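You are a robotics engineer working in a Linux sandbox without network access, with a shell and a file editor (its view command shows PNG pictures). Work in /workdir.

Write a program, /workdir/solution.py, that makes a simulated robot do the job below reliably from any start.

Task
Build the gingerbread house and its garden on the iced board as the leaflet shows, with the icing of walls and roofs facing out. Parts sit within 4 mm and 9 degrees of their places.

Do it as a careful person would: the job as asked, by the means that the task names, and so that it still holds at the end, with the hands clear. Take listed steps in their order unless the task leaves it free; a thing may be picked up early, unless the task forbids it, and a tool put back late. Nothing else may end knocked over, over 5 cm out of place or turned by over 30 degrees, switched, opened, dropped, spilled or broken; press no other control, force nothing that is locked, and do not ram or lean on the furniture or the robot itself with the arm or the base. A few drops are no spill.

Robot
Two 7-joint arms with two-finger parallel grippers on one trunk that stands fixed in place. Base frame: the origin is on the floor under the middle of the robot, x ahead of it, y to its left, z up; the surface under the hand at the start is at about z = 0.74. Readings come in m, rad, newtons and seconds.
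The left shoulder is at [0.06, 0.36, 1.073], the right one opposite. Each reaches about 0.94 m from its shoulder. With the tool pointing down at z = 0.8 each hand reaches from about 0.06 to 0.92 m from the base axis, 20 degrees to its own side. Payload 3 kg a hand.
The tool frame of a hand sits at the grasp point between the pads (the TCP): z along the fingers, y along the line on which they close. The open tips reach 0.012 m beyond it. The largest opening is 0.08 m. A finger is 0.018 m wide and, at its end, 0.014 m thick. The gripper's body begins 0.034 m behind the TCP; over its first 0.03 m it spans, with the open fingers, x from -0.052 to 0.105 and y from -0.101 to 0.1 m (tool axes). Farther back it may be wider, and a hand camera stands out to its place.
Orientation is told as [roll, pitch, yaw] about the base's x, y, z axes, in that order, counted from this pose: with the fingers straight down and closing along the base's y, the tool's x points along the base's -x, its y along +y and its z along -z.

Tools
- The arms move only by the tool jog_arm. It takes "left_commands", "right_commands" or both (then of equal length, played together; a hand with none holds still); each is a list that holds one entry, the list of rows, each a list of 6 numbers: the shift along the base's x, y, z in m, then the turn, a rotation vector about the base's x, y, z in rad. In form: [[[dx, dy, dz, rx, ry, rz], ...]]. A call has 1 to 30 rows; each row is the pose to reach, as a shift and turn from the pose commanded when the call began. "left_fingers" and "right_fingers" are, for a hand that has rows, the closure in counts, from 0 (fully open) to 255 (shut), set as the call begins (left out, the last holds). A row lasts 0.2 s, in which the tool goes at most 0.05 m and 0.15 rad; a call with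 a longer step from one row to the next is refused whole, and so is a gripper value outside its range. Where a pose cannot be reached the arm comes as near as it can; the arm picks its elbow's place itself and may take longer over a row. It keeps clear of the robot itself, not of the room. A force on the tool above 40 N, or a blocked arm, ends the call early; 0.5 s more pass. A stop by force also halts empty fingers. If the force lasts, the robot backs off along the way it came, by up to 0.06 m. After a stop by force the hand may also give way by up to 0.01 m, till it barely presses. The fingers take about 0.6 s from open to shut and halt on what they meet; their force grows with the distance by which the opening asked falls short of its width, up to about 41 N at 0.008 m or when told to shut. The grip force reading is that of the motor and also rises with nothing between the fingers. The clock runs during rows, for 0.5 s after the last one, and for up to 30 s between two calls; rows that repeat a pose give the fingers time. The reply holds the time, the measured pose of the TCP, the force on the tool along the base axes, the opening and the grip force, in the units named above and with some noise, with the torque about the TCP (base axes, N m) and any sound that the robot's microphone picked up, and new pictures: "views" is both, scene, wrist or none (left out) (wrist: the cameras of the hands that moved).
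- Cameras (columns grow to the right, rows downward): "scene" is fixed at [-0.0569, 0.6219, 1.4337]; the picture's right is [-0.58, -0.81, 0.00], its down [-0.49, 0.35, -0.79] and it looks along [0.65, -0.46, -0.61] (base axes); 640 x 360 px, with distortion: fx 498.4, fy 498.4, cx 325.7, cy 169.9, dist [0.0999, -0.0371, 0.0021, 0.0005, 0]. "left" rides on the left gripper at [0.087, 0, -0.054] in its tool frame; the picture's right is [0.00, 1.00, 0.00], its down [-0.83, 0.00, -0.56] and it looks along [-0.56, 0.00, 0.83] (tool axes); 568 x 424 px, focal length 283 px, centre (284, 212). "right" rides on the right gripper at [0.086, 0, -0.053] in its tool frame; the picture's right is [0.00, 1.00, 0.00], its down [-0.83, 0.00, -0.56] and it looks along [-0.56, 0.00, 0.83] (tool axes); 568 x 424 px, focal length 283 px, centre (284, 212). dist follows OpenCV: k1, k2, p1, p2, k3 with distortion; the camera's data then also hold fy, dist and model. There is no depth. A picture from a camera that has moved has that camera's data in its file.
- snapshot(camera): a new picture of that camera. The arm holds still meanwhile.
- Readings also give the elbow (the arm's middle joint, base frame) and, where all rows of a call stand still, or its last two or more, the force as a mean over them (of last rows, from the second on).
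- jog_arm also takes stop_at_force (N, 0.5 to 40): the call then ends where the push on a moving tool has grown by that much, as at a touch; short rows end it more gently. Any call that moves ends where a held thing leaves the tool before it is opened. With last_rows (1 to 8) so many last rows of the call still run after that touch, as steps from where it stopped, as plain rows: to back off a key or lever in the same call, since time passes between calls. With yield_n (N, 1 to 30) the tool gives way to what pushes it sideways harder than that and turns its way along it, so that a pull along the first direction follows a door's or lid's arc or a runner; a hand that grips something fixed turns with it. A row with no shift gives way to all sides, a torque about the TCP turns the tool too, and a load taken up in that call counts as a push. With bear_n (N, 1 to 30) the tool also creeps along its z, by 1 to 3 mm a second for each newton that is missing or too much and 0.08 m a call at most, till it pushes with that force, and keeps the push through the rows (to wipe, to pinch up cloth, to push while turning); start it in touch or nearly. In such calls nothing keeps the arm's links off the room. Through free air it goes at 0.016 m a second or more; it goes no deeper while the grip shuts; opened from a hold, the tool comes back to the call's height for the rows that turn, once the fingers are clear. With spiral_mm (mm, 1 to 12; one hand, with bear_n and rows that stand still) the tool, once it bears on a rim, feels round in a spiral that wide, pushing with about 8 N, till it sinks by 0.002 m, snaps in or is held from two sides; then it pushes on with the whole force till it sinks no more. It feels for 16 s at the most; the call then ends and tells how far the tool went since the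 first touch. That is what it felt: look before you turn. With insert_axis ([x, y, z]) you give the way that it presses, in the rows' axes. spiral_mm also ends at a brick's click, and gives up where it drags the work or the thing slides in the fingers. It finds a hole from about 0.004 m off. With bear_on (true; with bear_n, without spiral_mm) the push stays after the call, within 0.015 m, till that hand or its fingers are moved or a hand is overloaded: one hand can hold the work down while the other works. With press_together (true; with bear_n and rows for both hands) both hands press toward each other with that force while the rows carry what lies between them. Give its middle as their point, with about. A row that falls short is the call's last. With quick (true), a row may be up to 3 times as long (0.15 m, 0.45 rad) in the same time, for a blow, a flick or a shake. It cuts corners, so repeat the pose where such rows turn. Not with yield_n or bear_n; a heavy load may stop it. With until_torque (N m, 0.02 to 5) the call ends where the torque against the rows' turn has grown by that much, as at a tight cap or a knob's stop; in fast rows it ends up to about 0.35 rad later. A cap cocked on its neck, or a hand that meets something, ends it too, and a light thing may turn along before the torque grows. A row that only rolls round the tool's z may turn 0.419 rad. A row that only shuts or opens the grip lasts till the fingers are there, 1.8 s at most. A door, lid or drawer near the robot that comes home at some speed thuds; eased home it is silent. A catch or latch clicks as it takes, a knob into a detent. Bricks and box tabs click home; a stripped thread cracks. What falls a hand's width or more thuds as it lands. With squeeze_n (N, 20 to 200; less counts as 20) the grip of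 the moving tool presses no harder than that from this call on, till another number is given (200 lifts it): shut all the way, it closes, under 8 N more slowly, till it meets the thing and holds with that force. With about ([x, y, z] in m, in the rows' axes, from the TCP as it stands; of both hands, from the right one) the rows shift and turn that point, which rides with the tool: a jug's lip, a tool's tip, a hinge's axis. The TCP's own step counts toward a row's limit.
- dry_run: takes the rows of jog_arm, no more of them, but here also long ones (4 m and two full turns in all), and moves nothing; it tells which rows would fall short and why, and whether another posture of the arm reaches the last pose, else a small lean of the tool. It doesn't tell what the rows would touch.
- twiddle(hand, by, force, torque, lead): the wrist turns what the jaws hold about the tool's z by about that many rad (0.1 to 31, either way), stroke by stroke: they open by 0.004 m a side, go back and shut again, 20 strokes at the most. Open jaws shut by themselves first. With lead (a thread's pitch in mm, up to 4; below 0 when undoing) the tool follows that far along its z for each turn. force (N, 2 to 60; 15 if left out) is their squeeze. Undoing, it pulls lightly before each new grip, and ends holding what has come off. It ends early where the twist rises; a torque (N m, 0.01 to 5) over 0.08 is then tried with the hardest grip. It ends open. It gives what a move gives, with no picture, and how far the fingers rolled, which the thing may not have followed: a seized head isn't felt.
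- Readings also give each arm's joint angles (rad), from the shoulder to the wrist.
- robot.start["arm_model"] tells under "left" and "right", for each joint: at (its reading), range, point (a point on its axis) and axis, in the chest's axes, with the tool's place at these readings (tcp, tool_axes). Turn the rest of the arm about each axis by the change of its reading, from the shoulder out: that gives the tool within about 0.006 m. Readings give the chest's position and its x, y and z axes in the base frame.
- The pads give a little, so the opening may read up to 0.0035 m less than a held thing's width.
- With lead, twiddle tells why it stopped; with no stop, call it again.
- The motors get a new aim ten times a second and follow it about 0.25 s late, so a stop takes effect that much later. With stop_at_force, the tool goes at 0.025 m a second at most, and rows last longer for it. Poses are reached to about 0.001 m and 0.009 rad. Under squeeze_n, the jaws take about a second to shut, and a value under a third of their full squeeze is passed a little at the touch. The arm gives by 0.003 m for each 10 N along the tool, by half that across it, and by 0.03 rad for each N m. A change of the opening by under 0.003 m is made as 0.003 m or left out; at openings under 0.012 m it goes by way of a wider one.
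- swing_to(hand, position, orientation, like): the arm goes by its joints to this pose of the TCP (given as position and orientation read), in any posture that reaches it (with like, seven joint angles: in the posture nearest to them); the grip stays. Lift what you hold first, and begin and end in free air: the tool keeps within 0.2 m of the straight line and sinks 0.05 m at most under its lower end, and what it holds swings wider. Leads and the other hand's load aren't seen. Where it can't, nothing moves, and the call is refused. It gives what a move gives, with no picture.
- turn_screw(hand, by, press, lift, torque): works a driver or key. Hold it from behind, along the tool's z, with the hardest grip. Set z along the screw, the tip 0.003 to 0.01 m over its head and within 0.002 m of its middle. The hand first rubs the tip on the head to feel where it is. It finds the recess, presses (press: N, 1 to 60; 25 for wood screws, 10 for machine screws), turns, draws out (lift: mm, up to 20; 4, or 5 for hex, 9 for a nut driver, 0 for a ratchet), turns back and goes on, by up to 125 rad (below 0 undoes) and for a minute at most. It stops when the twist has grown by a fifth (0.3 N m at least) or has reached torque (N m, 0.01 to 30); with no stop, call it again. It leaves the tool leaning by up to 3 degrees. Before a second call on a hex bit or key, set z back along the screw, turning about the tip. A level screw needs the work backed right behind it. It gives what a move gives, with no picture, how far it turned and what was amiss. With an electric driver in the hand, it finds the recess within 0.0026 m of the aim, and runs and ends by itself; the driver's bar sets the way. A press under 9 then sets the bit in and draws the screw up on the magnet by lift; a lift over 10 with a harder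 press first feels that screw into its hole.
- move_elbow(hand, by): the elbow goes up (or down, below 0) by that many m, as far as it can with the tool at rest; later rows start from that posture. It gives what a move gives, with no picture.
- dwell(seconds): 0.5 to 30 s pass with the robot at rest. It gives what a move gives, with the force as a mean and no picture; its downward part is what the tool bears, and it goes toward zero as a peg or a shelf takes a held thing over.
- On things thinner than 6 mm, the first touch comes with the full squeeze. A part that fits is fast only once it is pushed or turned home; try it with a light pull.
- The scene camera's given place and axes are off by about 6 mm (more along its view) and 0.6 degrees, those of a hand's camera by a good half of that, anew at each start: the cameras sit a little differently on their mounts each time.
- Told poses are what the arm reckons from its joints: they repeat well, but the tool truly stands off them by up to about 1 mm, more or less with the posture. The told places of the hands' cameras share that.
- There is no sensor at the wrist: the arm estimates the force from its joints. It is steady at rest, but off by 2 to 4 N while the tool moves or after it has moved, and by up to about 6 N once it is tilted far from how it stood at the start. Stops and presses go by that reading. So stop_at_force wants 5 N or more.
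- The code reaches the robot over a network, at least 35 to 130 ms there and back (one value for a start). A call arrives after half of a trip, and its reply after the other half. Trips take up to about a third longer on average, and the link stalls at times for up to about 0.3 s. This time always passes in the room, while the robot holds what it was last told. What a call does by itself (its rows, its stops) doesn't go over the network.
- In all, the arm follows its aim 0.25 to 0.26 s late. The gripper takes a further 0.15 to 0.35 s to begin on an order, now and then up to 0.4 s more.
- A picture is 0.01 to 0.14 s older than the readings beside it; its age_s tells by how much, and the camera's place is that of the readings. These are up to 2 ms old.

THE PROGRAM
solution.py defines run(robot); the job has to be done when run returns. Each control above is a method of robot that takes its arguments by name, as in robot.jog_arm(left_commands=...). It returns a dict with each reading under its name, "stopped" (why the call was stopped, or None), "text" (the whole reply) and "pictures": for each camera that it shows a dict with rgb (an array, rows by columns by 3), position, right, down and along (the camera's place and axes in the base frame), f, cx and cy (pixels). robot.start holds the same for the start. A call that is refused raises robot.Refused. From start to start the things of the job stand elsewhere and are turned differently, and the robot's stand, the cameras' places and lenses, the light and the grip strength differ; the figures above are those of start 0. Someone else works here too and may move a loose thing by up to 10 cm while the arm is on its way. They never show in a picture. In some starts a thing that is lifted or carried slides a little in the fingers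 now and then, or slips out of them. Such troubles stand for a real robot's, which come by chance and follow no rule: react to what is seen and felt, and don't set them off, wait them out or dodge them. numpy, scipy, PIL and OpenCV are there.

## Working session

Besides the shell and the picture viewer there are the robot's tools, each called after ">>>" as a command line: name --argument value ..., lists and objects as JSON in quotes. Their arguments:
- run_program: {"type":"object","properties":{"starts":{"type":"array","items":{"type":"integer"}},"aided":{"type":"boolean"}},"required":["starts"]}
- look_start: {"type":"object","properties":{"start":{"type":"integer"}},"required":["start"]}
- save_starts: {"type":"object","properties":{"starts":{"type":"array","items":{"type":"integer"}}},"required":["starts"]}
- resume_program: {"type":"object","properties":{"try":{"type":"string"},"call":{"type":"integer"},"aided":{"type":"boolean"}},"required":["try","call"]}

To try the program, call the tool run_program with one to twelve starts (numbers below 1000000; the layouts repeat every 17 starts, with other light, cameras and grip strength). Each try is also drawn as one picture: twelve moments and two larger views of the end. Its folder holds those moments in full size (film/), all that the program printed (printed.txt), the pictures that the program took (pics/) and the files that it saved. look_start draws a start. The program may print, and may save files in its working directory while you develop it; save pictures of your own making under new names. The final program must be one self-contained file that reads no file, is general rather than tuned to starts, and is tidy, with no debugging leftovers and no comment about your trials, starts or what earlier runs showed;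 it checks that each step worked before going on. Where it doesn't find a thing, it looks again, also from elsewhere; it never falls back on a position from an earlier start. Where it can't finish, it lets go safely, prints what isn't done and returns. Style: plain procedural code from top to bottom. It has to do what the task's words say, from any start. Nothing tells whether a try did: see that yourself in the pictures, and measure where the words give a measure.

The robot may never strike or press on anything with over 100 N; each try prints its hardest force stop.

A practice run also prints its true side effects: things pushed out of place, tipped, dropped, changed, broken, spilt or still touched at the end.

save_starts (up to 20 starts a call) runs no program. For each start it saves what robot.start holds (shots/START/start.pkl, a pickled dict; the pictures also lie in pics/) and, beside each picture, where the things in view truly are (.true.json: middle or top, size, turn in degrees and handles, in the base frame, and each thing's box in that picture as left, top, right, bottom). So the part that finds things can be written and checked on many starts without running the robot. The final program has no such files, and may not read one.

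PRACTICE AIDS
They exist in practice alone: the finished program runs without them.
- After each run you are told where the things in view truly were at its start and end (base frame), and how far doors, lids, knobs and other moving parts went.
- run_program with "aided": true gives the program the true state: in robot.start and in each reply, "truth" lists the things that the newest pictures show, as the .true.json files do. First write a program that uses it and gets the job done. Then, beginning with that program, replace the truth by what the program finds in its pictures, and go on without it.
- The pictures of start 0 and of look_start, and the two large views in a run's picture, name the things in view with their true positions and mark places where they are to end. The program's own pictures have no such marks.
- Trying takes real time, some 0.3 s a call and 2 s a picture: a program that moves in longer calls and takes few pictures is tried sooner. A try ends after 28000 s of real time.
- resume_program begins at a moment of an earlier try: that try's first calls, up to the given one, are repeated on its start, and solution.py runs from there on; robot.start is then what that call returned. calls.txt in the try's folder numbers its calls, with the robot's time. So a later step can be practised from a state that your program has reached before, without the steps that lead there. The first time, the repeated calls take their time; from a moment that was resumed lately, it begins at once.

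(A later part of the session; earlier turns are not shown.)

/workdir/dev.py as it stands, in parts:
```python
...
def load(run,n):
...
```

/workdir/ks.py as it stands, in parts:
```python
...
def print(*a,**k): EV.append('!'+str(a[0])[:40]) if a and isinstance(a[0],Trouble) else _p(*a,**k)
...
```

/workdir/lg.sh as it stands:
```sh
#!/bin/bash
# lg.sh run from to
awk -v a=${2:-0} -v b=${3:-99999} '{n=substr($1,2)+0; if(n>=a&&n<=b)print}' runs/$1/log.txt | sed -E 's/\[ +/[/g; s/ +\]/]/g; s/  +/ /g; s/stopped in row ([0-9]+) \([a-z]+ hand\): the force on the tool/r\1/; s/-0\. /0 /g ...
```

```bash
cd /workdir && cat src/j_work.py src/z_main.py
```

```text
# ---------------------------------------------------------------------------------------------------
# Taking, passing and placing a part
# ---------------------------------------------------------------------------------------------------

ABOVE_MOUTH = 3 * MM              # where a part stops for a last look before it goes in
ABOVE_SEAT = 0.6 * MM             # where it is let go: a part that is pressed down springs over
PRESSED = 1 * MM                  # but a fir that hangs by its points would be dragged along by the opening fingers
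THIN = 7 * MM                     # a grip narrower than this is on a plate's faces
GIVE = 0.8 * MM                   # how much narrower a part looks in a light pinch
STIFFNESS = 26 / MM               # and the newtons by which it is squeezed thinner still
FEEL = np.array([(0, 0), (0, 1), (0, -1), (1, 0), (-1, 0), (0, 0), (1, 1), (-1, -1), (1, -1), (-1, 1),
                 (0, 2), (0, -2), (2, 0), (-2, 0), (3.5, 0), (-3.5, 0)]) * 0.9 * MM


def viewpoints_on(job, hold, shape, keep_off):
    """The free hand's viewpoints on the hold's stop, from another side than the camera of the hand that works there."""
    hand, stop = OTHER[hold.hand], hold.stop
    tool = stop.pose @ hold.grip
    target = carry(stop.pose, shape["middle"]) + stop.up * stop.rise / 2
    cameras = cameras_around(target, np.array([0.19, 0.24, 0.3, 0.38]))
    own = unit(target - (tool @ job.lens[hold.hand])[:3, 3])
    cost = 1.5 * (cameras.along @ own) ** 2 + 1.5 * np.abs(np.log(cameras.distance / 0.19)) + 0.1 * np.abs(cameras.roll)
    cost += np.abs(cameras.dip - 35 * DEG) + shape["plate"] * (1 - np.abs(cameras.along @ stop.pose[:3, 1]))
    wrist = link_balls(job.arms[hold.hand], hold.joints[None])[0, -1]
    cost += 4 * np.maximum(SIDE[hand] * (wrist[1] - cameras.poses[:, 1, 3]), 0)
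    points = carry(shifted(stop.pose, stop.up * (stop.rise + ABOVE_MOUTH)), shape["skin"][::7])
    points = np.vstack([points, points - stop.up * stop.rise])
    blockers = [(thing["shape"]["faces"], thing["pose"]) for thing in parts_near(job, target, 0.2)]
    hand_faces = [face for box in hand_boxes(hold.width) for face in box_faces(box)]
    blockers.append((hand_faces, shifted(tool, stop.up * stop.rise)))
    own_room = gather(job.table, room_taken(job, hold, shape))
    return viewpoints(job, hand, cameras, cost, points, blockers, [own_room, *keep_off])


def places_to_show(job, part, hold):
    """The hold itself and then, for a plate held by its faces, the same grip at some heights over its stop."""
    yield hold
    for height in (0.05, 0.09, 0.13) if hold.width < THIN else ():
        above = make_stop(shifted(hold.stop.pose, height * UP), 0, RELEASE)
        yield from holds_at(job, hold.hand, [hold], [above], surroundings(job, [part]), 2 * MM).values()


def watch(job, part, hold, before=()):
    """Aims the free hand's camera at the hold's stop, or over it if the part would be hidden there.

    While other holds come before that one, the hand rather waits than takes a poor viewpoint."""
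    hand, shape, poor = OTHER[hold.hand], part["shape"], []
    keep_off = [gather(job.table, room_taken(job, each, shape)) for each in (hold, *before)]
    for shown in places_to_show(job, part, hold):
        choices = viewpoints_on(job, shown, shape, keep_off)
        poor = poor or choices
        if aim_camera(job, hand, [each for each in choices if each.hidden < (0.6 if hold.width < THIN else 0.85)]):
            break
    else:
        shown = not before and aim_camera(job, hand, poor) and hold
    job.watching = shown and SimpleNamespace(hand=hand, aim=job.aim[hand], pose=hold.stop.pose,
                                             shown=None if shown is hold else shown.stop.pose)
    if not (job.watching or park(job, hand)):
        raise Blocked(f"the {hand} hand cannot make way")


def is_watching(job, hold):
    now = job.watching
    return (now and now.hand == OTHER[hold.hand] and gap_between(now.pose, hold.stop.pose)[0] < 0.01
            and gap_between(now.aim, job.aim[now.hand])[0] < 0.01)


def is_hidden(part, view):
    return pixel_index(view, carry(part["pose"], part["shape"]["skin"]))[1].mean() < 0.3


def swung_poses(job, shape, pose, tool, views):
    """By its colour, the poses to which a held part has most likely swung between the pads."""
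    moves = np.tile(np.eye(4), (4000, 1, 1))
    moves[:, :3, :3] = Rotation.from_euler("y", job.random.uniform(-np.pi, np.pi, (len(moves), 1))).as_matrix()
    moves[:, [0, 2], 3] = job.random.normal(0, 7 * MM, (len(moves), 2))
    poses = tool @ moves @ inverse(tool) @ pose
    return distinct(shape, poses, colour_score(shape, poses, views, 80, 0.7)[0], 5, 5 * MM)


def fit_held(job, hand, views, felt=False):
    """Fits the part that the hand holds. It may have slid and turned between the pads.

    The hand's own camera sees a plate edge on. That view alone can't tell how far it has slid.
    Where the part was felt to go into its seat, it takes a sure fit to say otherwise."""
    part, shape = job.held[hand], job.held[hand]["shape"]
    squeezed = GIVE + min(grip_force(job, hand), SQUEEZE) / STIFFNESS
    if job.width[hand] < THIN:
        squeezed = max(job.width[hand] - job.reading[hand + "_opening"], -0.5 * MM)
    shape = squashed(shape, inverse(job.in_hand[hand]), 1 - squeezed / job.width[hand])
    tool = shifted(tool_pose(job, hand), job.sag[hand])
    play = 1 if job.width[hand] < THIN else 3
    spread = np.array([4 * MM, play * 0.3 * MM, 4 * MM, play * 0.005, 0.07, play * 0.005])
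    pose, views = tool @ job.in_hand[hand], [in_scene(job, view, [part]) for view in views]
    blind = job.width[hand] < THIN and is_hidden(part, views[1])
    fit = tracked_fit(job, shape, pose, views, spread, tool, 0 if blind else 20)
    if fit.sureness < LIKELY and not blind:
        swung = max((tracked_fit(job, shape, start, views, spread, tool, 4)
                     for start in swung_poses(job, shape, pose, tool, views)), key=lambda each: each.sureness * each.merit)
        fit = swung if swung.sureness > SURE and swung.merit > fit.merit else fit
    if felt and fit.sureness < SURE and fit.colour > 0.5:
        return
    if is_doubtful(fit):
        raise Trouble(f"the {part['kind']} is not seen well in the {hand} hand")
    part["pose"], job.in_hand[hand] = fit.pose, inverse(tool) @ fit.pose


def both_views(job, hand):
    return [on_board(job, take_view(job, each)) for each in (hand, OTHER[hand])]


def measure_held(job, hand, felt=False):
    """Sees with both cameras where the held part is against the board. Gives the views."""
    views = both_views(job, hand)
    job.sag[hand] = views[0]["sag"]
    fit_held(job, hand, views, felt)
    return views


def measure_at(job, part, hold):
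    """Measures the held part over the hold's stop. If it is hidden there, it is first held up to the watching hand."""
    hand, hover = hold.hand, shifted(hold.stop.pose, hold.stop.lift)
    if not is_watching(job, hold):
        watch(job, part, hold)
    shown = job.watching.shown if job.watching else None
    if shown is not None and try_travel(job, hand, shown @ inverse(job.in_hand[hand])):
        measure_held(job, hand)
        travel(job, hand, hover @ inverse(job.in_hand[hand]))
    measure_held(job, hand)


def sees_load(job, hand):
    """Looks at the held part, wherever the hand is. Gives whether it was seen."""
    part = job.held[hand]
    try:
        measure_at(job, part, SimpleNamespace(hand=hand, grip=inverse(job.in_hand[hand]), width=job.width[hand], cost=0,
                                              joints=joint_angles(job, hand), stop=make_stop(part["pose"], 0, RELEASE)))
    except Trouble as trouble:
        print(trouble)
        return False
    return True


def squeeze(job, hand, shape, width, least):
    """Closes the fingers on a part of about that width. Gives the opening at which they hold it, or 0.

    Only a plate's faces bear the whole squeeze. Elsewhere the fingers go just far enough to press lightly.
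    They make no step under 3 mm, so they come to a slightly narrower opening by way of a wider one."""
    if width < THIN:
        return set_opening(job, hand, 0)
    under, stride, enough = (2 * MM, 1.2 * MM, 2) if "soft" in shape else (3.5 * MM, 3.2 * MM, 4)
    for count, opening in enumerate(np.arange(width - under, least - under, -stride)):
        if count and stride < 3 * MM:
            set_opening(job, hand, opening + 7 * MM)
        set_opening(job, hand, opening)
        if grip_force(job, hand) > enough:
            return job.reading[hand + "_opening"]
    return 0


def ease_grip(job, hand):
    """Lets a hand hold its part lightly, for the squeezes of two hands add up."""
    if grip_force(job, hand) > 14:
        set_opening(job, hand, job.reading[hand + "_opening"] - 0.9 * MM)


def close_on(job, part, hold, tool):
    """Comes in along the fingers, with care, and shuts them on the part."""
    hand = hold.hand
    stopped = follow(job, hand, [tool @ shift(z=-35 * MM), tool @ shift(z=-15 * MM)], 5 * MM, stop_at_force=TOUCH)
    stopped = stopped or follow(job, hand, [tool], 2 * MM, stop_at_force=TOUCH)
    if stopped and gap_between(job.aim[hand], tool)[0] < 4 * MM:
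        stopped = follow(job, hand, [job.aim[hand] @ shift(z=-0.7 * MM)], 2 * MM)
    if not stopped:
        if job.held[OTHER[hand]] is part:
            ease_grip(job, OTHER[hand])
        low, high = hold.width + np.array((-20, 20) if hasattr(hold, "rough") else (-7.5, 2.5)) * MM
        low = max(low, 2.5 * MM)
        if low < squeeze(job, hand, part["shape"], hold.width, low) < high:
            short = (inverse(tool_pose(job, hand)) @ tool)[:3, 3] * (1, 0, 1)
            job.held[hand], job.width[hand], job.sag[hand] = part, hold.width, np.zeros(3)
            job.in_hand[hand] = shifted(inverse(hold.grip), short)
            return
        stopped = f"the fingers shut to {job.reading[hand + '_opening'] / MM:.0f} mm"
        set_opening(job, hand, free_opening(part["shape"], hold.grip, hold.width, SPARE))
    follow(job, hand, [tool @ shift(z=-STAND_OFF)], 10 * MM)
    raise Trouble(f"the {hand} hand did not get hold of the {part['kind']}: {stopped}")


def approach(job, part, hold, pose):
    """Takes the hand to where it waits before it grips the part at this pose, with the fingers just wide enough."""
    opening = free_opening(part["shape"], hold.grip, hold.width, hold.stop.spare if hasattr(hold, "stop") else SPARE)
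    travel(job, hold.hand, pose @ hold.grip @ shift(z=-STAND_OFF), opening)


def seen_change(job, part, hand):
    """How the resting part truly lies against its known pose, as the hand sees it from close by.

    If the view speaks against that pose, it is trouble. But not for a second time, when a look all round has found
    the part there again."""
    shape, views = part["shape"], [in_scene(job, take_view(job, hand), [part])]
    spread = np.array([2 * MM, 2 * MM, 0.5 * MM, 0.015, 0.015, 0.03])
    fit = tracked_fit(job, shape, part["pose"], views, spread, shift(*middle_of(part)), 6)
    if is_doubtful(fit) or misfit(shape, fit.pose, part["pose"])[0] > 5 * MM:
        if np.linalg.norm(part.get("doubted", 0) - middle_of(part)) < 2 * MM:
            return np.eye(4)
        part["doubted"] = middle_of(part)
        raise Trouble(f"the {part['kind']} is not seen where it was")
    change = fit.pose @ inverse(part["pose"])
    return shift(*carry(change, middle_of(part)) - middle_of(part)) if is_round(shape) else change


def feel_along(job, hand, poses, step, force=TOUCH):
    """Moves a hand with its load till it touches something. The free hand makes way if the arms come too close."""
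    other, stopped = OTHER[hand], follow(job, hand, poses, step, stop_at_force=force)
    if stopped == OUT_OF_REACH and "other arm" in job.reading["text"]:
        job.setbacks[other] += [job.aim[other]] * 2
        if park(job, other):
            stopped = follow(job, hand, poses[-1:], step, stop_at_force=force)
    return stopped


def take(job, part, hold):
    """Looks at the resting part, grips it and lifts it."""
    hand, stop = hold.hand, hold.stop
    change = seen_change(job, part, hand)
    part["pose"] = change @ part["pose"]
    close_on(job, part, hold, change @ stop.pose @ hold.grip)
    stopped = feel_along(job, hand, [shifted(job.aim[hand], stop.lift)], 5 * MM, 2 * TOUCH)
    if stopped:
        let_go(job, hand, RELEASE)
        raise Trouble(f"the {part['kind']} is stuck: {stopped}")


def let_go(job, hand, spare):
    """Opens the fingers a little, and draws them back."""
    shape, job.held[hand] = job.held[hand]["shape"], None
    set_opening(job, hand, free_opening(shape, inverse(job.in_hand[hand]), job.width[hand], spare))
    follow(job, hand, [job.aim[hand] @ shift(z=-STAND_OFF)], 8 * MM)


def set_down(job, hand):
    """Lowers the held part onto a free spot of the table, however it hangs in the fingers, and lets go."""
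    if not job.held[OTHER[hand]]:
        park(job, OTHER[hand])
    any(try_travel(job, hand, shifted(tool, HOVER * UP)) for tool in laying_poses(job, hand))
    part, tips = job.held[hand], carry(job.aim[hand], box_corners(hand_boxes(job.width[hand] + SPARE)))
    height = min(lowest_corner(part["shape"], part["pose"][None])[0], tips[:, 2].min() - 1 * MM) - job.table
    follow(job, hand, [shifted(job.aim[hand], (1 * MM - height) * UP)], 2 * MM, stop_at_force=TOUCH)
    let_go(job, hand, SPARE)


def hand_over(job, part, giver, taker, meeting):
    """Passes the part from the giving hand to the taker's hold."""
    park(job, taker.hand)
    travel(job, giver, meeting @ inverse(job.in_hand[giver]))
    approach(job, part, taker, meeting)
    job.sag[giver] = np.zeros(3)
    fit_held(job, giver, [take_view(job, hand) for hand in (giver, taker.hand)])
    if not hands_fit_together(SimpleNamespace(grip=inverse(job.in_hand[giver]), width=job.width[giver]), taker):
        raise Trouble(f"the {part['kind']} has slid in the {giver} hand")
    close_on(job, part, taker, part["pose"] @ taker.grip)
    let_go(job, giver, SPARE)
    park(job, giver)


def bring_to(job, hand, pose):
    """The tool's pose that brings the held part to this pose. The hand first turns, if that is worth it."""
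    part = job.held[hand]
    pose = nearest_twin(part["shape"], part["pose"], pose)
    if gap_between(pose, part["pose"])[1] * part["shape"]["radius"] > 0.4 * MM:
        turned = frame(pose[:3, :3], part["pose"][:3, 3] + 1 * MM * UP) @ inverse(job.in_hand[hand])
        follow(job, hand, [turned], 5 * MM)
    return frame(job.aim[hand][:3, :3], tool_pose(job, hand)[:3, 3] + pose[:3, 3] - part["pose"][:3, 3])


def put(job, part, hold):
    """Carries the part to the hold's stop, sets it in by sight and touch, and lets go."""
    hand, stop, shape = hold.hand, hold.stop, part["shape"]
    travel(job, hand, shifted(stop.pose, stop.lift) @ inverse(job.in_hand[hand]))
    measure_at(job, part, hold)
    around, drop = surroundings(job, [part]), stop.up * (stop.rise + ABOVE_MOUTH)
    short = -PRESSED if "pointed" in shape and hold.width > THIN else ABOVE_SEAT
    for count, feel in enumerate(FEEL @ turn(z=-heading_of(stop.pose))[:2, :3]):
        if count % 5 == 2 or job.watching and not is_watching(job, hold):
            measure_at(job, part, hold)
        if stop_clearance(around, stop.pose @ inverse(job.in_hand[hand]), hold.width, stop) < -1 * MM:
            raise Trouble(f"the {part['kind']} has slid too far in the {hand} hand")
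        mouth = shifted(stop.pose, drop + feel)
        for _ in range(3):
            feel_along(job, hand, [bring_to(job, hand, mouth)], 4 * MM)
            measure_held(job, hand)
            if corner_gap(shape, part["pose"], mouth) < 2 * MM:
                break
        above = bring_to(job, hand, mouth)
        if feel_along(job, hand, [above, shifted(above, short * stop.up - drop)], 2 * MM):
            follow(job, hand, [shifted(job.aim[hand], short * UP)], 2 * MM)
        views = measure_held(job, hand, corner_gap(shape, part["pose"], stop.pose) < 2.5 * MM)
        if is_home(part, stop):
            roomy = stop_clearance(around, job.aim[hand], hold.width, make_stop(stop.pose, 0, SPARE)) > 2.5 * MM
            let_go(job, hand, SPARE if roomy else RELEASE)
            part["pose"] = stop.rest if is_round(shape) else part["pose"]
            return
        glance_over(job, views)
        feel_along(job, hand, [shifted(above, 2 * MM * stop.up)], 5 * MM, 2 * TOUCH)
        if job.doubts:
            break
    job.doubts = job.doubts or [stop.pose[:3, 3]]
    raise Trouble(f"the {part['kind']} does not go in")


def corner_gap(shape, pose, goal):
    """The farthest that any corner of the part is from where it should be."""
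    corners = [carry(each, shape["corners"]) for each in (pose, nearest_twin(shape, pose, goal))]
    return np.linalg.norm(corners[0] - corners[1], axis=1).max()


def is_home(part, stop):
    """Whether the held part may be let go at the stop. What is halfway into its slot or hole drops in by itself."""
    shape, pose = part["shape"], part["pose"]
    leeway = 4.8 * MM if shape["plate"] and stop.rise == SLOT_DEPTH else 3.5 * MM
    return corner_gap(shape, pose, stop.pose) < leeway or is_round(shape) and corner_gap(shape, pose, stop.rest) < 6.5 * MM


def check_placed(job, part, hand):
    """Sees how the part that was just let go has come to rest, and whether its neighbours have stayed."""
    views = both_views(job, hand)
    if part["shape"]["plate"] and is_hidden(part, in_scene(job, views[1], [part])):
        views = look_around(job, middle_of(part), ((-60, 40), (0, 50))) or views
    fit = tracked_fit(job, part["shape"], part["pose"], [in_scene(job, view, [part]) for view in views],
                      np.repeat([2 * MM, 0.04], 3), shift(*middle_of(part)), 8)
    if is_doubtful(fit):
        raise Trouble(f"the {part['kind']} has not stayed where it was let go")
    part["pose"] = settled(job, part["shape"], fit.pose)
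    glance_over(job, views)


def move_part(job, part, plan):
    """Makes one leg of the part's way. Holds and viewpoints that led to trouble are noted as setbacks."""
    hand = plan.first.hand
    try:
        if not job.held[hand]:
            for each in HANDS:
                if is_twisted(job, each):
                    park(job, each)
            approach(job, part, plan.first, plan.first.stop.pose)
            if plan.last:
                watch(job, part, plan.last, [plan.first])
            elif not park(job, OTHER[hand]):
                raise Blocked(f"the {OTHER[hand]} hand cannot make way")
            take(job, part, plan.first)
        if plan.last:
            put(job, part, plan.last)
            check_placed(job, part, hand)
        elif hasattr(plan.first, "rough"):
            set_down(job, hand)
        else:
            hand_over(job, part, hand, plan.taker, plan.meeting)
    except Trouble:
        job.setbacks[hand] += [hold.stop.pose @ hold.grip for hold in (plan.first, plan.last) if hasattr(hold, "stop")]
        job.setbacks[OTHER[hand]].append(job.aim[OTHER[hand]])
        job.watching = None
        raise


def push(job, part, plan):
    """Slides the part along the table with a finger."""
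    hand = plan.hand
    park(job, OTHER[hand])
    travel(job, hand, plan.start @ shift(z=-STAND_OFF), plan.opening)
    follow(job, hand, [plan.start, shifted(plan.start, plan.stroke)], 3 * MM, stop_at_force=TOUCH)
    follow(job, hand, [shifted(job.aim[hand], -0.1 * plan.stroke) @ shift(z=-STAND_OFF)], 8 * MM)
    part["pose"] = shifted(part["pose"], plan.stroke)
    return True
# ---------------------------------------------------------------------------------------------------
# The job
# ---------------------------------------------------------------------------------------------------

LEGS = 14                         # how many moves are spent on a step before it is put off, and again after that


class Stuck(Trouble):
    """No move toward a step was found."""


def new_job(robot):
    """All that the program knows, at the start."""
    def each_hand(make):
        return {hand: make(hand) for hand in HANDS}

    start = robot.start
    job = SimpleNamespace(robot=robot, reading=start, random=np.random.default_rng(1), table=0.74,
                          board=None, leaflet=None, fixtures=[], overview=[], doubts=[], watching=None,
                          parts=[dict(kind=step["kind"], shape=SHAPES[step["kind"]], pose=None) for step in STEPS],
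                          held=dict.fromkeys(HANDS), in_hand={}, width={}, sag={},
                          setbacks=each_hand(lambda hand: []), arms=each_hand(lambda hand: read_arm(start, hand)),
                          mount=dict.fromkeys(HANDS, np.eye(4)), offset=dict.fromkeys(HANDS, np.zeros(3)),
                          bias=dict.fromkeys(HANDS, np.zeros(3)), balance=dict.fromkeys(HANDS, (1, 1, 1)))
    job.aim = each_hand(lambda hand: tool_pose(job, hand))
    job.lens = each_hand(lambda hand: inverse(job.aim[hand]) @ make_view(start["pictures"][hand])["told"])
    return job


def goal_on_supports(job, step):
    """The step's goal, shifted toward where the parts that it rests on truly stand."""
    goal = job.board["pose"] @ step["pose"]
    mouth = goal[:3, 3] + step["rise"] * UP / 2
    offsets = [np.zeros(3)]
    for support in [each for each in STEPS if each["name"] in step["rests_on"]]:
        part = part_in_place(job, support)
        meant = nearest_twin(part["shape"], part["pose"], job.board["pose"] @ support["pose"])
        offsets += [carry(part["pose"] @ inverse(meant), mouth) - mouth] * 2
    return shifted(goal, np.mean(offsets, 0) * (1, 1, 0))


def done_steps(job):
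    """The parts that are in place on all that they need, by the names of their steps."""
    done = {}
    for step in STEPS:
        part = part_in_place(job, step)
        if part and step["needs"] <= set(done):
            done[step["name"]] = part
    return done


def ready_steps(job):
    """The steps that are not done, but could be."""
    done = set(done_steps(job))
    return [step for step in STEPS if step["name"] not in done and step["needs"] <= done]


def is_stray(job, part):
    """Whether a spare part is on the board, but not with its foot next to a place that is ready for it."""
    places = [nearest_twin(part["shape"], part["pose"], job.board["pose"] @ step["pose"])
              for step in ready_steps(job) if step["kind"] == part["kind"]]
    return (floor_height(job, middle_of(part)) > job.table
            and all(gap_between(part["pose"], place)[0] > 8 * MM for place in places))


def spare_parts(job):
    return [part for part in resting_parts(job) if not among(part, done_steps(job).values())]


def next_move(job, step):
    """The part to move for this step, and its stops. What lies astray on the board is cleared off first."""
    goal, spare = goal_on_supports(job, step), spare_parts(job)
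    held = [part for part in job.held.values() if part]
    strays = sorted((part for part in spare if is_stray(job, part)), key=lambda part: -middle_of(part)[2])
    fitting = sorted((part for part in spare if part["kind"] == step["kind"]),
                     key=lambda part: (part.get("cornered", 0), np.linalg.norm(middle_of(part) - goal[:3, 3])))
    if not held + strays + fitting:
        raise Stuck(f"no {step['kind']} was found")
    part = (held + strays + fitting)[0]
    if part["kind"] == step["kind"] and all(stray is part for stray in strays):
        return part, goal_stops(part["shape"], goal, step["rise"])
    return part, waiting_stops(job, part, surroundings(job, [part]))


def make_room(job, part, stops):
    """Where no way leads to the stops: sets a neighbour aside, or brings the part out to a better place."""
    other, plan = clearing_plan(job, part, stops, spare_parts(job))
    if plan:
        return carry_out(job, other, plan)
    if all_holds(job, grips_of(part["shape"]), stops, surroundings(job, [part])):
        plan = find_plan(job, part, other_stops(job, part)) or turning_plan(job, part)
        if plan:
            return carry_out(job, part, plan)
        part["cornered"] = part.get("cornered", 0) + 1
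        ways = [(rough_plan, carry_out), (pushing_plan, push)]
        for planner, mover in ways if part["cornered"] % 3 else ways[::-1]:
            plan = planner(job, part)
            if plan:
                return mover(job, part, plan) and look_after(job, part, True)
    look_after(job, part, False)
    raise Stuck(f"no way was found to move the {part['kind']}")


def carry_out(job, part, plan):
    """Moves the part by the plan, and gives whether that went well. If something may have moved, it looks again."""
    try:
        move_part(job, part, plan)
    except Trouble as trouble:
        print(trouble)
        holders = [hand for hand in HANDS if job.held[hand]]
        if not (isinstance(trouble, Blocked) or holders and sees_load(job, holders[0])):
            empty_hands(job)
            look_after(job, part, bool(holders) or isinstance(trouble, Dropped))
        return False
    return True


def work_on(job, step):
    """One move toward the step."""
    holding = any(job.held.values())
    if missing_parts(job) and not holding:
        find_parts(job, [job.board["pose"][:3, 3]])
    part, stops = next_move(job, step)
    plan = find_plan(job, part, stops) or holding and find_plan(job, part, other_stops(job, part))
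    if plan:
        carry_out(job, part, plan)
    elif holding:
        empty_hands(job)
        look_after(job, part, True)
    else:
        make_room(job, part, stops)


def empty_hands(job):
    for hand in HANDS:
        if job.held[hand]:
            set_down(job, hand)


def clear_hands(job):
    for hand in HANDS + HANDS[:1]:
        park(job, hand)


def build(job):
    """Works through the leaflet's steps in their order, and goes back to any that has come undone.

    A step that will not work is put off till the others have made room."""
    legs = dict.fromkeys([step["name"] for step in STEPS], 0)
    looked_over = False
    while True:
        steps = [step for most in (LEGS, 2 * LEGS) for step in ready_steps(job) if legs[step["name"]] < most]
        try:
            if job.doubts:
                find_parts(job, [job.doubts.pop(0)])
            elif steps:
                legs[steps[0]["name"]] += 1
                looked_over = False
                work_on(job, steps[0])
            elif looked_over:
                return
            else:
                looked_over = True
                looks = (-80, 35), (-25, 35), (10, 70)
                glance_over(job, look_around(job, job.board["pose"][:3, 3] + 0.03 * UP, looks, 0.26), 0.4)
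        except Trouble as trouble:
            print(trouble)
            if isinstance(trouble, Stuck):
                legs[steps[0]["name"]] += 4


def run(robot):
    job = new_job(robot)
    for stages in ((survey, build), (empty_hands,), (clear_hands,)):
        try:
            for stage in stages:
                stage(job)
        except Trouble as trouble:
            print(trouble)
    undone = [step["name"] for step in STEPS if not (job.board and step["name"] in done_steps(job))]
    print("Not done: " + ", ".join(undone) if undone else "The house and its garden are built.")
```

```bash
cd /workdir && ls runs/038_start163 && cat runs/038_start163/log.txt | cut -c1-300 | head -50; ./lg.sh 037_start163 880 925 220
```

```text
calls.txt
d0002_x.pkl
d0005_x.pkl
d0008_x.pkl
d0011_end.pkl
d0011_x.pkl
film
film.png
log.txt
pics
printed.txt
solution.py
[2 1425s] before 0.0038 18.7 [0.3, 0.9, -0.9] [([0.63, -0.3, 0.783], 90.0, 1), ([0.609, -0.022, 0.789], 0.0, 21)]
[2 1425s] roomy True
[5 1428s] open 0.0179 0.2 [0.3, 1.1, -0.5] [([0.629, -0.301, 0.781], 91.0, 0), ([0.609, -0.022, 0.789], 0.0, 21)]
[8 1431s] 15 0.0179 0.1 [0.0, 1.1, -0.9] [([0.629, -0.301, 0.781], 91.0, 0), ([0.609, -0.022, 0.789], 0.0, 21)]
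[11 1434s] 55 0.0179 0.1 [-0.2, 0.7, -0.5] [([0.629, -0.301, 0.781], 91.0, 0), ([0.609, -0.022, 0.789], 0.0, 21)]
[11 1434s] END left wall [ -1.  -68.1  -0.2][  -1.4  -32.9 -176.1]
[11 1434s] END right wall [-1.  -2.1 -0.2][-21.1   0.8   0.8]
[11 1434s] END rear gable [  51.3 -254.4  -17.9][  -0.1   -0.  -179.7]
[11 1434s] END front gable [137.8 244.7 -18. ][ 0.  -0.1 -0. ]
[11 1434s] END door [ -52.3 -414.5  -10. ][ 0.  -0.  55.4]
[11 1434s] END left roof [-240.6  185.9  -78.2][36.4 33.1 79.8]
[11 1434s] END right roof [-133.4 -233.3  -78.3][-35.2 -35.   84.4]
[11 1434s] END ridge [ -49.9  245.3 -102.2][ 0.1 -0.  90. ]
[11 1434s] END chimney [-118.   384.5 -130.3][ -0.   -0.1 -70.8]
[11 1434s] END tall fir foot [ 19.9 276.4  -9.9][ 0.  -0.1 -0.1]
[11 1434s] END short fir foot [  20.  -276.5  -10. ][ 0.  -0.1  1.3]
[11 1434s] END tall fir tip [ 94.7 276.5 -17.9][ 0.1 -0.  89.8]
[11 1434s] END short fir tip [  94.8 -276.6  -18. ][ -0.   -0.1 -88.5]
[11 1434s] END left red gumdrop [-97. 319. -14.][ 0.  -0.1  0. ]
[11 1434s] END right red gumdrop [ -94.8 -379.   -14.1][ 0.  -0.1  0. ]
[11 1434s] END left yellow gumdrop [  2.1 450.7 -14.1][ 0.  -0.1 -0. ]
[11 1434s] END right yellow gumdrop [ -28.3 -444.5  -14.1][ 0.  -0.1  0. ]
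[11 1434s] END left fence [  80.  -312.8  -10.1][ 0.  -0.1  0.2]
[11 1434s] END right fence [  79.9 -126.8  -10.1][ 0.  -0.1  0.2]
[881 1391s] opening 0.0042 w6.0 19.6 F [-0.4, 2.9, -1.2]
[888 1408s] watch 1s ('[388.1 -156.5 887.4][118.7 21.2 64.3]', False)
[890 1410s] held s0.64 n351 MOVED from 0.12/5 ch [0.9 4. -11.1][3.5 0 0.1] goal [0.9 4.5 16.6][3.6 0.1 0.2] TRUE[-1.4 -2.2 -0.2] y90 tilt3
[894 1414s] held s0.74 n305 MOVED from 0.61/5 ch [-0.1 -2. -0.8][-1.7 0. 0.2] goal [0.3 -0.9 9.7][-1.2 0.3 0.3] TRUE[-0.9 -2. 1.6] y90 tilt0
[898 1418s] held s0.67 n311 stay/5 ch [0.3 0.1 0.][0. 0 0.] goal [0.6 -0.5 10.6][0.1 0.1 0.4] TRUE[-1.2 -1.4 0.7] y90 tilt1
[902 1423s] held s0.67 n250 stay/5 ch [0.1 0. -0.1][0. 0. 0.1] goal [0.2 0 0.6][0.2 0.1 0.4] TRUE[-0.8 -1.9 1.7] y90 tilt1
[906 1428s] TROUBLE the side wall has not stayed where it was let go s0.00 n260
```

```bash
cd /workdir && sed -n 898,912p runs/037_start163/calls.txt | cut -c1-330; echo; cat runs/038_start163/calls.txt | tail -12 | cut -c1-330; ./lg.sh 037_start163 900 945 260; cat src/d_arm.py | sed -n 1,140p
```

```text
898 1418.0 s jog_arm
899 1419.2 s jog_arm
900 1421.2 s jog_arm
901 1422.1 s jog_arm
902 1423.0 s jog_arm
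903 1424.6 s jog_arm
904 1426.6 s jog_arm
905 1427.4 s jog_arm
906 1428.3 s jog_arm
907 1429.1 s dry_run
908 1433.9 s jog_arm
909 1434.5 s dry_run
910 1438.5 s jog_arm
911 1439.3 s jog_arm
912 1439.9 s dry_run

902 1423.0 s jog_arm
903 1423.9 s jog_arm
904 1424.8 s jog_arm
905 1426.1 s jog_arm
906 1426.9 s jog_arm
907 1427.8 s jog_arm
908 1429.0 s jog_arm
909 1429.8 s jog_arm
910 1430.7 s jog_arm
911 1432.6 s jog_arm
912 1433.4 s jog_arm
913 1434.3 s jog_arm
[902 1423s] held s0.67 n250 stay/5 ch [0.1 0. -0.1][0. 0. 0.1] goal [0.2 0 0.6][0.2 0.1 0.4] TRUE[-0.8 -1.9 1.7] y90 tilt1
[906 1428s] TROUBLE the side wall has not stayed where it was let go s0.00 n260
[938 1496s] REVIEW side wall lost s0.02
[938 1496s] REVIEW fence [2.4 0.9 0.4][0.3 -22.2 -0.1] s0.41
[938 1496s] REVIEW fence [0.2 -1.7 -0.3][-3.3 -18.5 -1.7] s0.79
[938 1496s] search side wall s0.56 [638.5 -300.8 752.7][-69.4 -69.5 69.2]
[938 1496s] NEAR [0.63 -0.3 0.76] 11s missing [] 0
[938 1496s] STEP left wall
[938 1496s] PLAN side wall 5s l w6 p[0 0 61] z[-0.02 0 -1.] c0.4 g8.0 s0.4 > l w6 p[0 0 61] z[0 0 -1.] c0.4 g8.0 s0.0 GOAL
# ---------------------------------------------------------------------------------------------------
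# The arms: their shape, their reach and their moves
# ---------------------------------------------------------------------------------------------------

FULL_OPENING = 80 * MM
SQUEEZE = 20                      # newtons; gingerbread cracks in a harder grip
TOUCH = 7                         # newtons at which a careful move stops
FINGERS_DOWN = np.diag([-1.0, 1.0, -1.0])
PALM = np.array([[(-23, -103, -50), (23, 103, -33)], [(-35, -106, -105), (35, 106, -50)],
                 [(-53, -23, -94), (-30, 23, -42)], [(66, -24, -64), (105, 24, -41)], [(66, -24, -90), (115, 24, -60)],
                 [(30, -12, -115), (90, 12, -66)], [(-50, -50, -250), (50, 50, -105)]]) * MM
FINGER = np.array([[(-9, 0, -10), (9, 14.5, 10.5)], [(-10.5, 0, -22), (10.5, 21, -10)],
                   [(-10.5, 0, -36), (10.5, 27, -22)]]) * MM
LINK_RADIUS = 68 * MM
UPPER_RADIUS = 115 * MM           # of the upper arm and the shoulder
HANDS_APART = 9 * MM              # what a travelling hand keeps from the other one
OUT_OF_REACH = "out of reach"
ROUTES = [(room * MM, back, rise, draw) for room, back in ((18, 0), (18, 0.06), (8, 0), (8, 0.04))
          for rise in (0, 0.02, 0.04, 0.06, 0.09, 0.12, 0.16, 0.2, 0.26) for draw in (0, 0.3)]
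PARKS = [(0.55, 0.2, 0.3), (0.45, 0.3, 0.34), (0.42, 0.04, 0.3), (0.3, 0.4, 0.38)]
SIDESTEPS = np.array([(0, 0.25, 0.05), (0, 0.15, 0), (0.08, 0.1, 0.05), (-0.1, 0.1, 0.1), (0, 0, 0.1), (0, 0.06, 0)])
BOX_CORNERS = np.indices((2, 2, 2)).reshape(3, -1).T


class Dropped(Trouble):
    """The held part has left the fingers."""


def hand_boxes(opening):
    finger = FINGER + (0, min(opening, FULL_OPENING) / 2, 0)
    return np.concatenate([finger, np.sort(finger * (1, -1, 1), axis=1), PALM])


def box_corners(boxes):
    return boxes[:, BOX_CORNERS, [0, 1, 2]].reshape(-1, 3)


def box_points(boxes, spacing):
    grids = [np.stack(np.meshgrid(*[np.linspace(a, b, int((b - a) / spacing) + 2) for a, b in box.T]), -1)
             for box in boxes]
    return np.vstack([grid[np.isclose(grid[..., None, :], box).any((-1, -2))] for grid, box in zip(grids, boxes)])


def tool_pose(job, hand):
    rotation = Rotation.from_euler("xyz", job.reading[hand + "_orientation"]).as_matrix()
    return frame(rotation @ FINGERS_DOWN, job.reading[hand + "_position"] + job.bias[hand])


def grip_force(job, hand):
    return job.reading[hand + "_grasp_force"]


def joint_angles(job, hand):
    return np.array(job.reading[hand + "_joint angles"])


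def plain_posture(joints):
    """The same posture of the arm, with the shoulder turned back if it has swung over."""
    if abs(joints[2]) < np.pi / 2:
        return joints
    return np.r_[joints[0] - np.pi * np.sign(joints[0]), -joints[1], joints[2] - np.pi * np.sign(joints[2]), joints[3:]]


def forward(arm, joints):
    """For rows of joint angles: the tool's poses, and a point on each joint's axis with that axis."""
    moved = np.tile(np.eye(4), (len(joints), 1, 1))
    points, axes = np.zeros((2, len(joints), 7, 3))
    for k, (point, axis) in enumerate(zip(arm["points"], arm["axes"])):
        points[:, k] = moved[:, :3, :3] @ point + moved[:, :3, 3]
        axes[:, k] = moved[:, :3, :3] @ axis
        angle = (joints[:, k] - arm["at"][k])[:, None, None]
        cross = np.cross(np.eye(3), axis)
        step = np.tile(np.eye(4), (len(joints), 1, 1))
        step[:, :3, :3] += np.sin(angle) * cross + (1 - np.cos(angle)) * (cross @ cross)
        step[:, :3, 3] = point - step[:, :3, :3] @ point
        moved = moved @ step
    return moved @ arm["tool"], points, axes


def read_arm(start, hand):
    model = start["arm_model"][hand]
    chest = frame(np.array(start["chest axes"]).T, start["chest position"])
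    ranges = np.array(model["range"])
    limits = ranges + (0.1, -0.1)
    limits[3, 0], limits[5, 0] = 0.66, 0.2     # short of the stretched elbow and the stretched wrist
    return dict(at=np.array(model["at"]), limits=limits, ranges=ranges, points=carry(chest, np.array(model["point"])),
                axes=unit(np.array(model["axis"]) @ chest[:3, :3].T),
                tool=chest @ frame(Rotation.from_matrix(np.array(model["tool_axes"]).T).as_matrix(), model["tcp"]))


def solve_joints(arm, poses, joints=None, bounds="limits"):
    """Joint angles for each of the poses, and a cost of that posture: infinite where there is none."""
    low, high = arm[bounds].T
    if not len(poses):
        return np.zeros((0, 7)), np.zeros(0)
    if joints is None:
        wrist = poses[:, :3, 3] - 0.2 * poses[:, :3, 2] - arm["points"][0]
        swing = -np.arctan2(wrist[:, 1], wrist[:, 0])
        upright = poses[:, :3, :3] @ FINGERS_DOWN
        roll = np.arctan2(upright[:, 1, 0] - upright[:, 0, 1], upright[:, 0, 0] + upright[:, 1, 1]) + swing
        middle = (low[6] + high[6]) / 2
        joints = np.tile([0, 0.4, 0, 1.8, 0, 1.0, 0], (len(poses), 1))
        joints[:, 0], joints[:, 6] = swing, (roll - middle + np.pi) % (2 * np.pi) - np.pi + middle
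    joints = np.clip(joints, low, high)
    ease = np.array([1, 1, 0.25, 1, 1, 1, 1])
    solved, active = np.zeros(len(poses), bool), np.arange(len(poses))
    for _ in range(30):
        tools, points, axes = forward(arm, joints[active])
        miss = np.c_[(poses[active, :3, 3] - tools[:, :3, 3]) * 3, rotation_vector(poses[active] @ inverse(tools))]
        done = np.linalg.norm(miss, axis=1) < 0.003
        solved[active[done]] = True
        effect = np.concatenate([np.cross(axes, tools[:, None, :3, 3] - points) * 3, axes], 2)[~done]
        active, miss = active[~done], miss[~done]
        if not len(active):
            break
        weighted = effect * ease[:, None]
        step = (weighted @ np.linalg.solve(np.swapaxes(effect, 1, 2) @ weighted + 0.002 * np.eye(6),
                                           miss[..., None]))[..., 0]
        step /= np.maximum(np.abs(step).max(1, keepdims=True) / 0.4, 1)
        joints[active] = np.clip(joints[active] + step, low, high)
    room = np.minimum(joints - low, high - joints)
    cost = np.sum(np.maximum(1 - room / 0.4, 0) ** 2, 1) + 0.15 * (joints[:, 2] ** 2 + joints[:, 4] ** 2)
    return joints, np.where(solved, cost, np.inf)


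def link_balls(arm, joints):
    """For rows of joint angles, the middles of balls that cover the forearm and the wrist."""
    _, points, _ = forward(arm, joints)
    forearm = [points[:, 3] + (points[:, 5] - points[:, 3]) * share for share in np.linspace(0, 1, 6)]
    return np.stack(forearm + [points[:, 6]], 1)


def surroundings(job, without=(), other_than=None):
    """What a hand has to keep clear of: points with a margin each, and the big flat things.

    Where the hand is named, that includes the other arm. While a part is missing, it includes all the room
    in which that part could stand."""
    things = [thing for thing in standing_things(job) if not among(thing, without)]
    groups = [(carry(thing["pose"], thing["shape"]["skin"]), thing.get("margin", 0)) for thing in things]
    if other_than:
```

```bash
cd /workdir && export OMP_NUM_THREADS=1 OPENBLAS_NUM_THREADS=1; ls runs/037_start163 | grep -E "d0(89|90|91|93)|d10[34]"; cat dev.py | head -60; python - <<'E'
import pickle
for n in ('d0902_held','d0906_trouble'):
    d=pickle.load(open(f'/workdir/runs/037_start163/{n}.pkl','rb'))
    r=d['reading']
    print(n,{k:r[k] for k in r if k.startswith('right_') and 'joint' not in k})
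    print([(t['name'],t['centre'],t['yaw'],t['tilt']) for t in r.get('truth') or [] if 'wall' in t['name']])
    print(d['aim']['right'].round(4))
E
```

```text
d0890_held.pkl
d0894_held.pkl
d0898_held.pkl
d0902_held.pkl
d0906_trouble.pkl
d0938_near.pkl
d0938_plan.pkl
d1033_held.pkl
d1036_held.pkl
d1040_trouble.pkl
import glob,pickle,time,json
for f in sorted(glob.glob('/workdir/src/*.py')): exec(compile(open(f).read(),f,'exec'))
np.set_printoptions(suppress=True,linewidth=170,precision=3)
def mk(pic,bal=np.ones(3),M=np.eye(4)): return with_known(make_view(pic,bal),[])
def ld(f): return pickle.load(open(f,'rb'))
def truthpose(t):
    n=t['name'].replace('gingerbread ','');c=np.array(t['centre']);y=t['yaw']*DEG
    if n=='roof': return n,shift(c[0],c[1],0.743)@turn(z=y+90*DEG)@turn(x=-90*DEG)@shift(z=-0.031)
    if n=='gumdrop': return 'red gumdrop',shift(c[0],c[1],0.74)
    return n,shift(c[0],c[1],t['foot_top_z'][0])@turn(z=y)
def overlay(v,items,k=3,crop=None,creases=False,pad=25):
    im=cv2.resize(np.clip(v['image'],0,255).astype(np.uint8),None,fx=k,fy=k,interpolation=cv2.INTER_CUBIC);al=[]
    for sh,T in items:
        e=visible_edges(sh,T,v,creases);px=project(v,carry(T,e['rows'][:,:3]));al.append(px)
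        for p,o in zip(px,e['outline']): cv2.circle(im,tuple(np.round((p+0.5)*k-0.5).astype(int)),0 if k<3 else 1,(0,255,255) if o else (255,255,0),-1)
    if crop and sum(map(len,al)):
        al=np.vstack(al);a=np.maximum(al.min(0)-pad,0).astype(int)*k;b=(al.max(0)+pad).astype(int)*k;im=im[a[1]:b[1],a[0]:b[0]]
    return im[::-1,::-1]
def sheet(ims,name,W=1700):
    rows=[];cur=[];w=0
    for im in ims:
        if cur and w+im.shape[1]>W: rows.append(cur);cur=[];w=0
        cur.append(im);w+=im.shape[1]
    rows.append(cur);out=np.zeros((sum(max(i.shape[0] for i in r) for r in rows),max(sum(i.shape[1] for i in r) for r in rows),3),np.uint8);y=0
    for r in rows:
        x=0
        for im in r: out[y:y+im.shape[0],x:x+im.shape[1]]=im;x+=im.shape[1]
        y+=max(i.shape[0] for i in r)
    cv2.imwrite(f'/workdir/pics/{name}.png',out[...,::-1])
ML=from_twist(np.array([2.1,-1.8,3.9,-1.4,1.2,-0.6])/1000);MR=from_twist(np.array([1.1,-4.9,6.4,-3.7,2.4,1.3])/1000)
def v9(n,h):
    d=ld(f'runs/009_start59/{n}.pkl');return mk(d['pic'],[1/1.06,1,1/.965] if h=='l' else [1,1,1],ML if h=='l' else MR),d
def tool(r,h): return frame(Rotation.from_euler('xyz',r[h+'_orientation']).as_matrix()@np.diag([-1.,1,-1]),r[h+'_position'])
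def truths(s):
    out=[]
    for f in glob.glob(f'/workdir/shots/{s%17}/pics/*.true.json'):
        for t in json.load(open(f))['things']:
            if not any(t['name']==o['name'] and t['centre']==o['centre'] for o in out): out.append(t)
    return out
def survey(s):
    d=ld(sorted(glob.glob(f'/workdir/runs/*_start{s}/survey.pkl'))[-1])
    full=lambda v: dict(v,**{k:x for k,x in make_view(v['picture'],d['balance'][v['hand']]).items() if k in('image','maps')})
    job=SimpleNamespace(robot=None,reading=d['reading'],table=d['board'][2,3]-BOARD_HEIGHT,board=dict(shape=BOARD,pose=d['board']),parts=[],held=dict.fromkeys(HANDS),in_hand={},random=np.random.default_rng(1),arms=d['arms'],mount=d['mount'],balance=d['balance'],lens=d['lens'])
    job.bias={h:np.zeros(3) for h in HANDS};job.offset=dict(job.bias);job.fixtures=[job.board];job.aim={h:tool_pose(job,h) for h in HANDS}
    return job,[full(v) for v in d['close']],[full(v) for v in d['views']]
def img(v,k=1): return cv2.resize(np.clip(v['image'],0,255).astype(np.uint8)[::-1,::-1],None,fx=k,fy=k,interpolation=cv2.INTER_AREA)
def scene(s):
    job,c,v=survey(s);F=ld(f'found{s}.pkl');job.fixtures.append(dict(shape=LEAFLET,pose=F[-1][1],margin=3*MM))
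    job.parts=[dict(kind=k,shape=SHAPES[k],pose=settled(job,SHAPES[k],T)) for k,T in F[:-1]];job.fixtures+=racks_under(job,job.parts)
    job.setbacks={h:[] for h in HANDS};job.stands=[];job.width={}
    return job
def desc(h,base=None):
    T=(h.stop.pose if base is None else base)@h.grip
    return f"{h.hand[0]} w{h.width*1000:.0f} p{(h.grip[:3,3]*1000).round().astype(int)} z{T[:3,2].round(2)} c{h.cost:.1f}"+(f" g{h.gap*1000:.1f} s{h.stop.cost:.1f}" if hasattr(h,'gap') else '')
def upto(s,n):
    job=scene(s)
    for i,st in enumerate(STEPS):
        goal=job.board['pose']@st['pose']
        part=min([p for p in job.parts if p['kind']==st['kind'] and 'done' not in p],key=lambda p:np.linalg.norm((p['pose']-goal)[:3,3]-(0,np.sign(st['pose'][1,3]),0)))
        if part['shape']['plate']: job.stands.append(shift(*part['pose'][:2,3],job.table+RACK_FLOOR)@turn(z=np.arctan2(part['pose'][1,0],part['pose'][0,0])))
d0902_held {'right_position': [0.6298, -0.2979, 0.8176], 'right_orientation': [-0.003, -0.03, -1.567], 'right_ft_force': [0.3, 1.0, -0.8], 'right_mean force': [0.32, 1.02, -0.85], 'right_moment': [0.23, 0.0, -0.21], 'right_opening': 0.0038, 'right_grasp_force': 18.8, 'right_elbow': [0.274, -0.2991, 1.3119]}
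[('gingerbread side wall', [0.63, -0.3, 0.783], 90.0, 1), ('gingerbread side wall', [0.609, -0.022, 0.789], 0.0, 21)]
[[ 0.0023  1.     -0.0011  0.6296]
 [ 0.9995 -0.0023 -0.0325 -0.298 ]
 [-0.0325 -0.001  -0.9995  0.8176]
 [ 0.      0.      0.      1.    ]]
d0906_trouble {'right_position': [0.6299, -0.2953, 0.8721], 'right_orientation': [-0.003, -0.03, -1.567], 'right_ft_force': [-0.6, 0.4, -0.9], 'right_mean force': [-0.55, 0.51, -0.91], 'right_moment': [0.14, -0.06, -0.25], 'right_opening': 0.0179, 'right_grasp_force': 0.1, 'right_elbow': [0.2459, -0.306, 1.336]}
[('gingerbread side wall', [0.601, -0.302, 0.754], 90.0, 90), ('gingerbread side wall', [0.609, -0.022, 0.789], 0.0, 21)]
[[ 0.0023  1.     -0.0011  0.6296]
 [ 0.9995 -0.0023 -0.0325 -0.296 ]
 [-0.0325 -0.001  -0.9995  0.8726]
 [ 0.      0.      0.      1.    ]]
```

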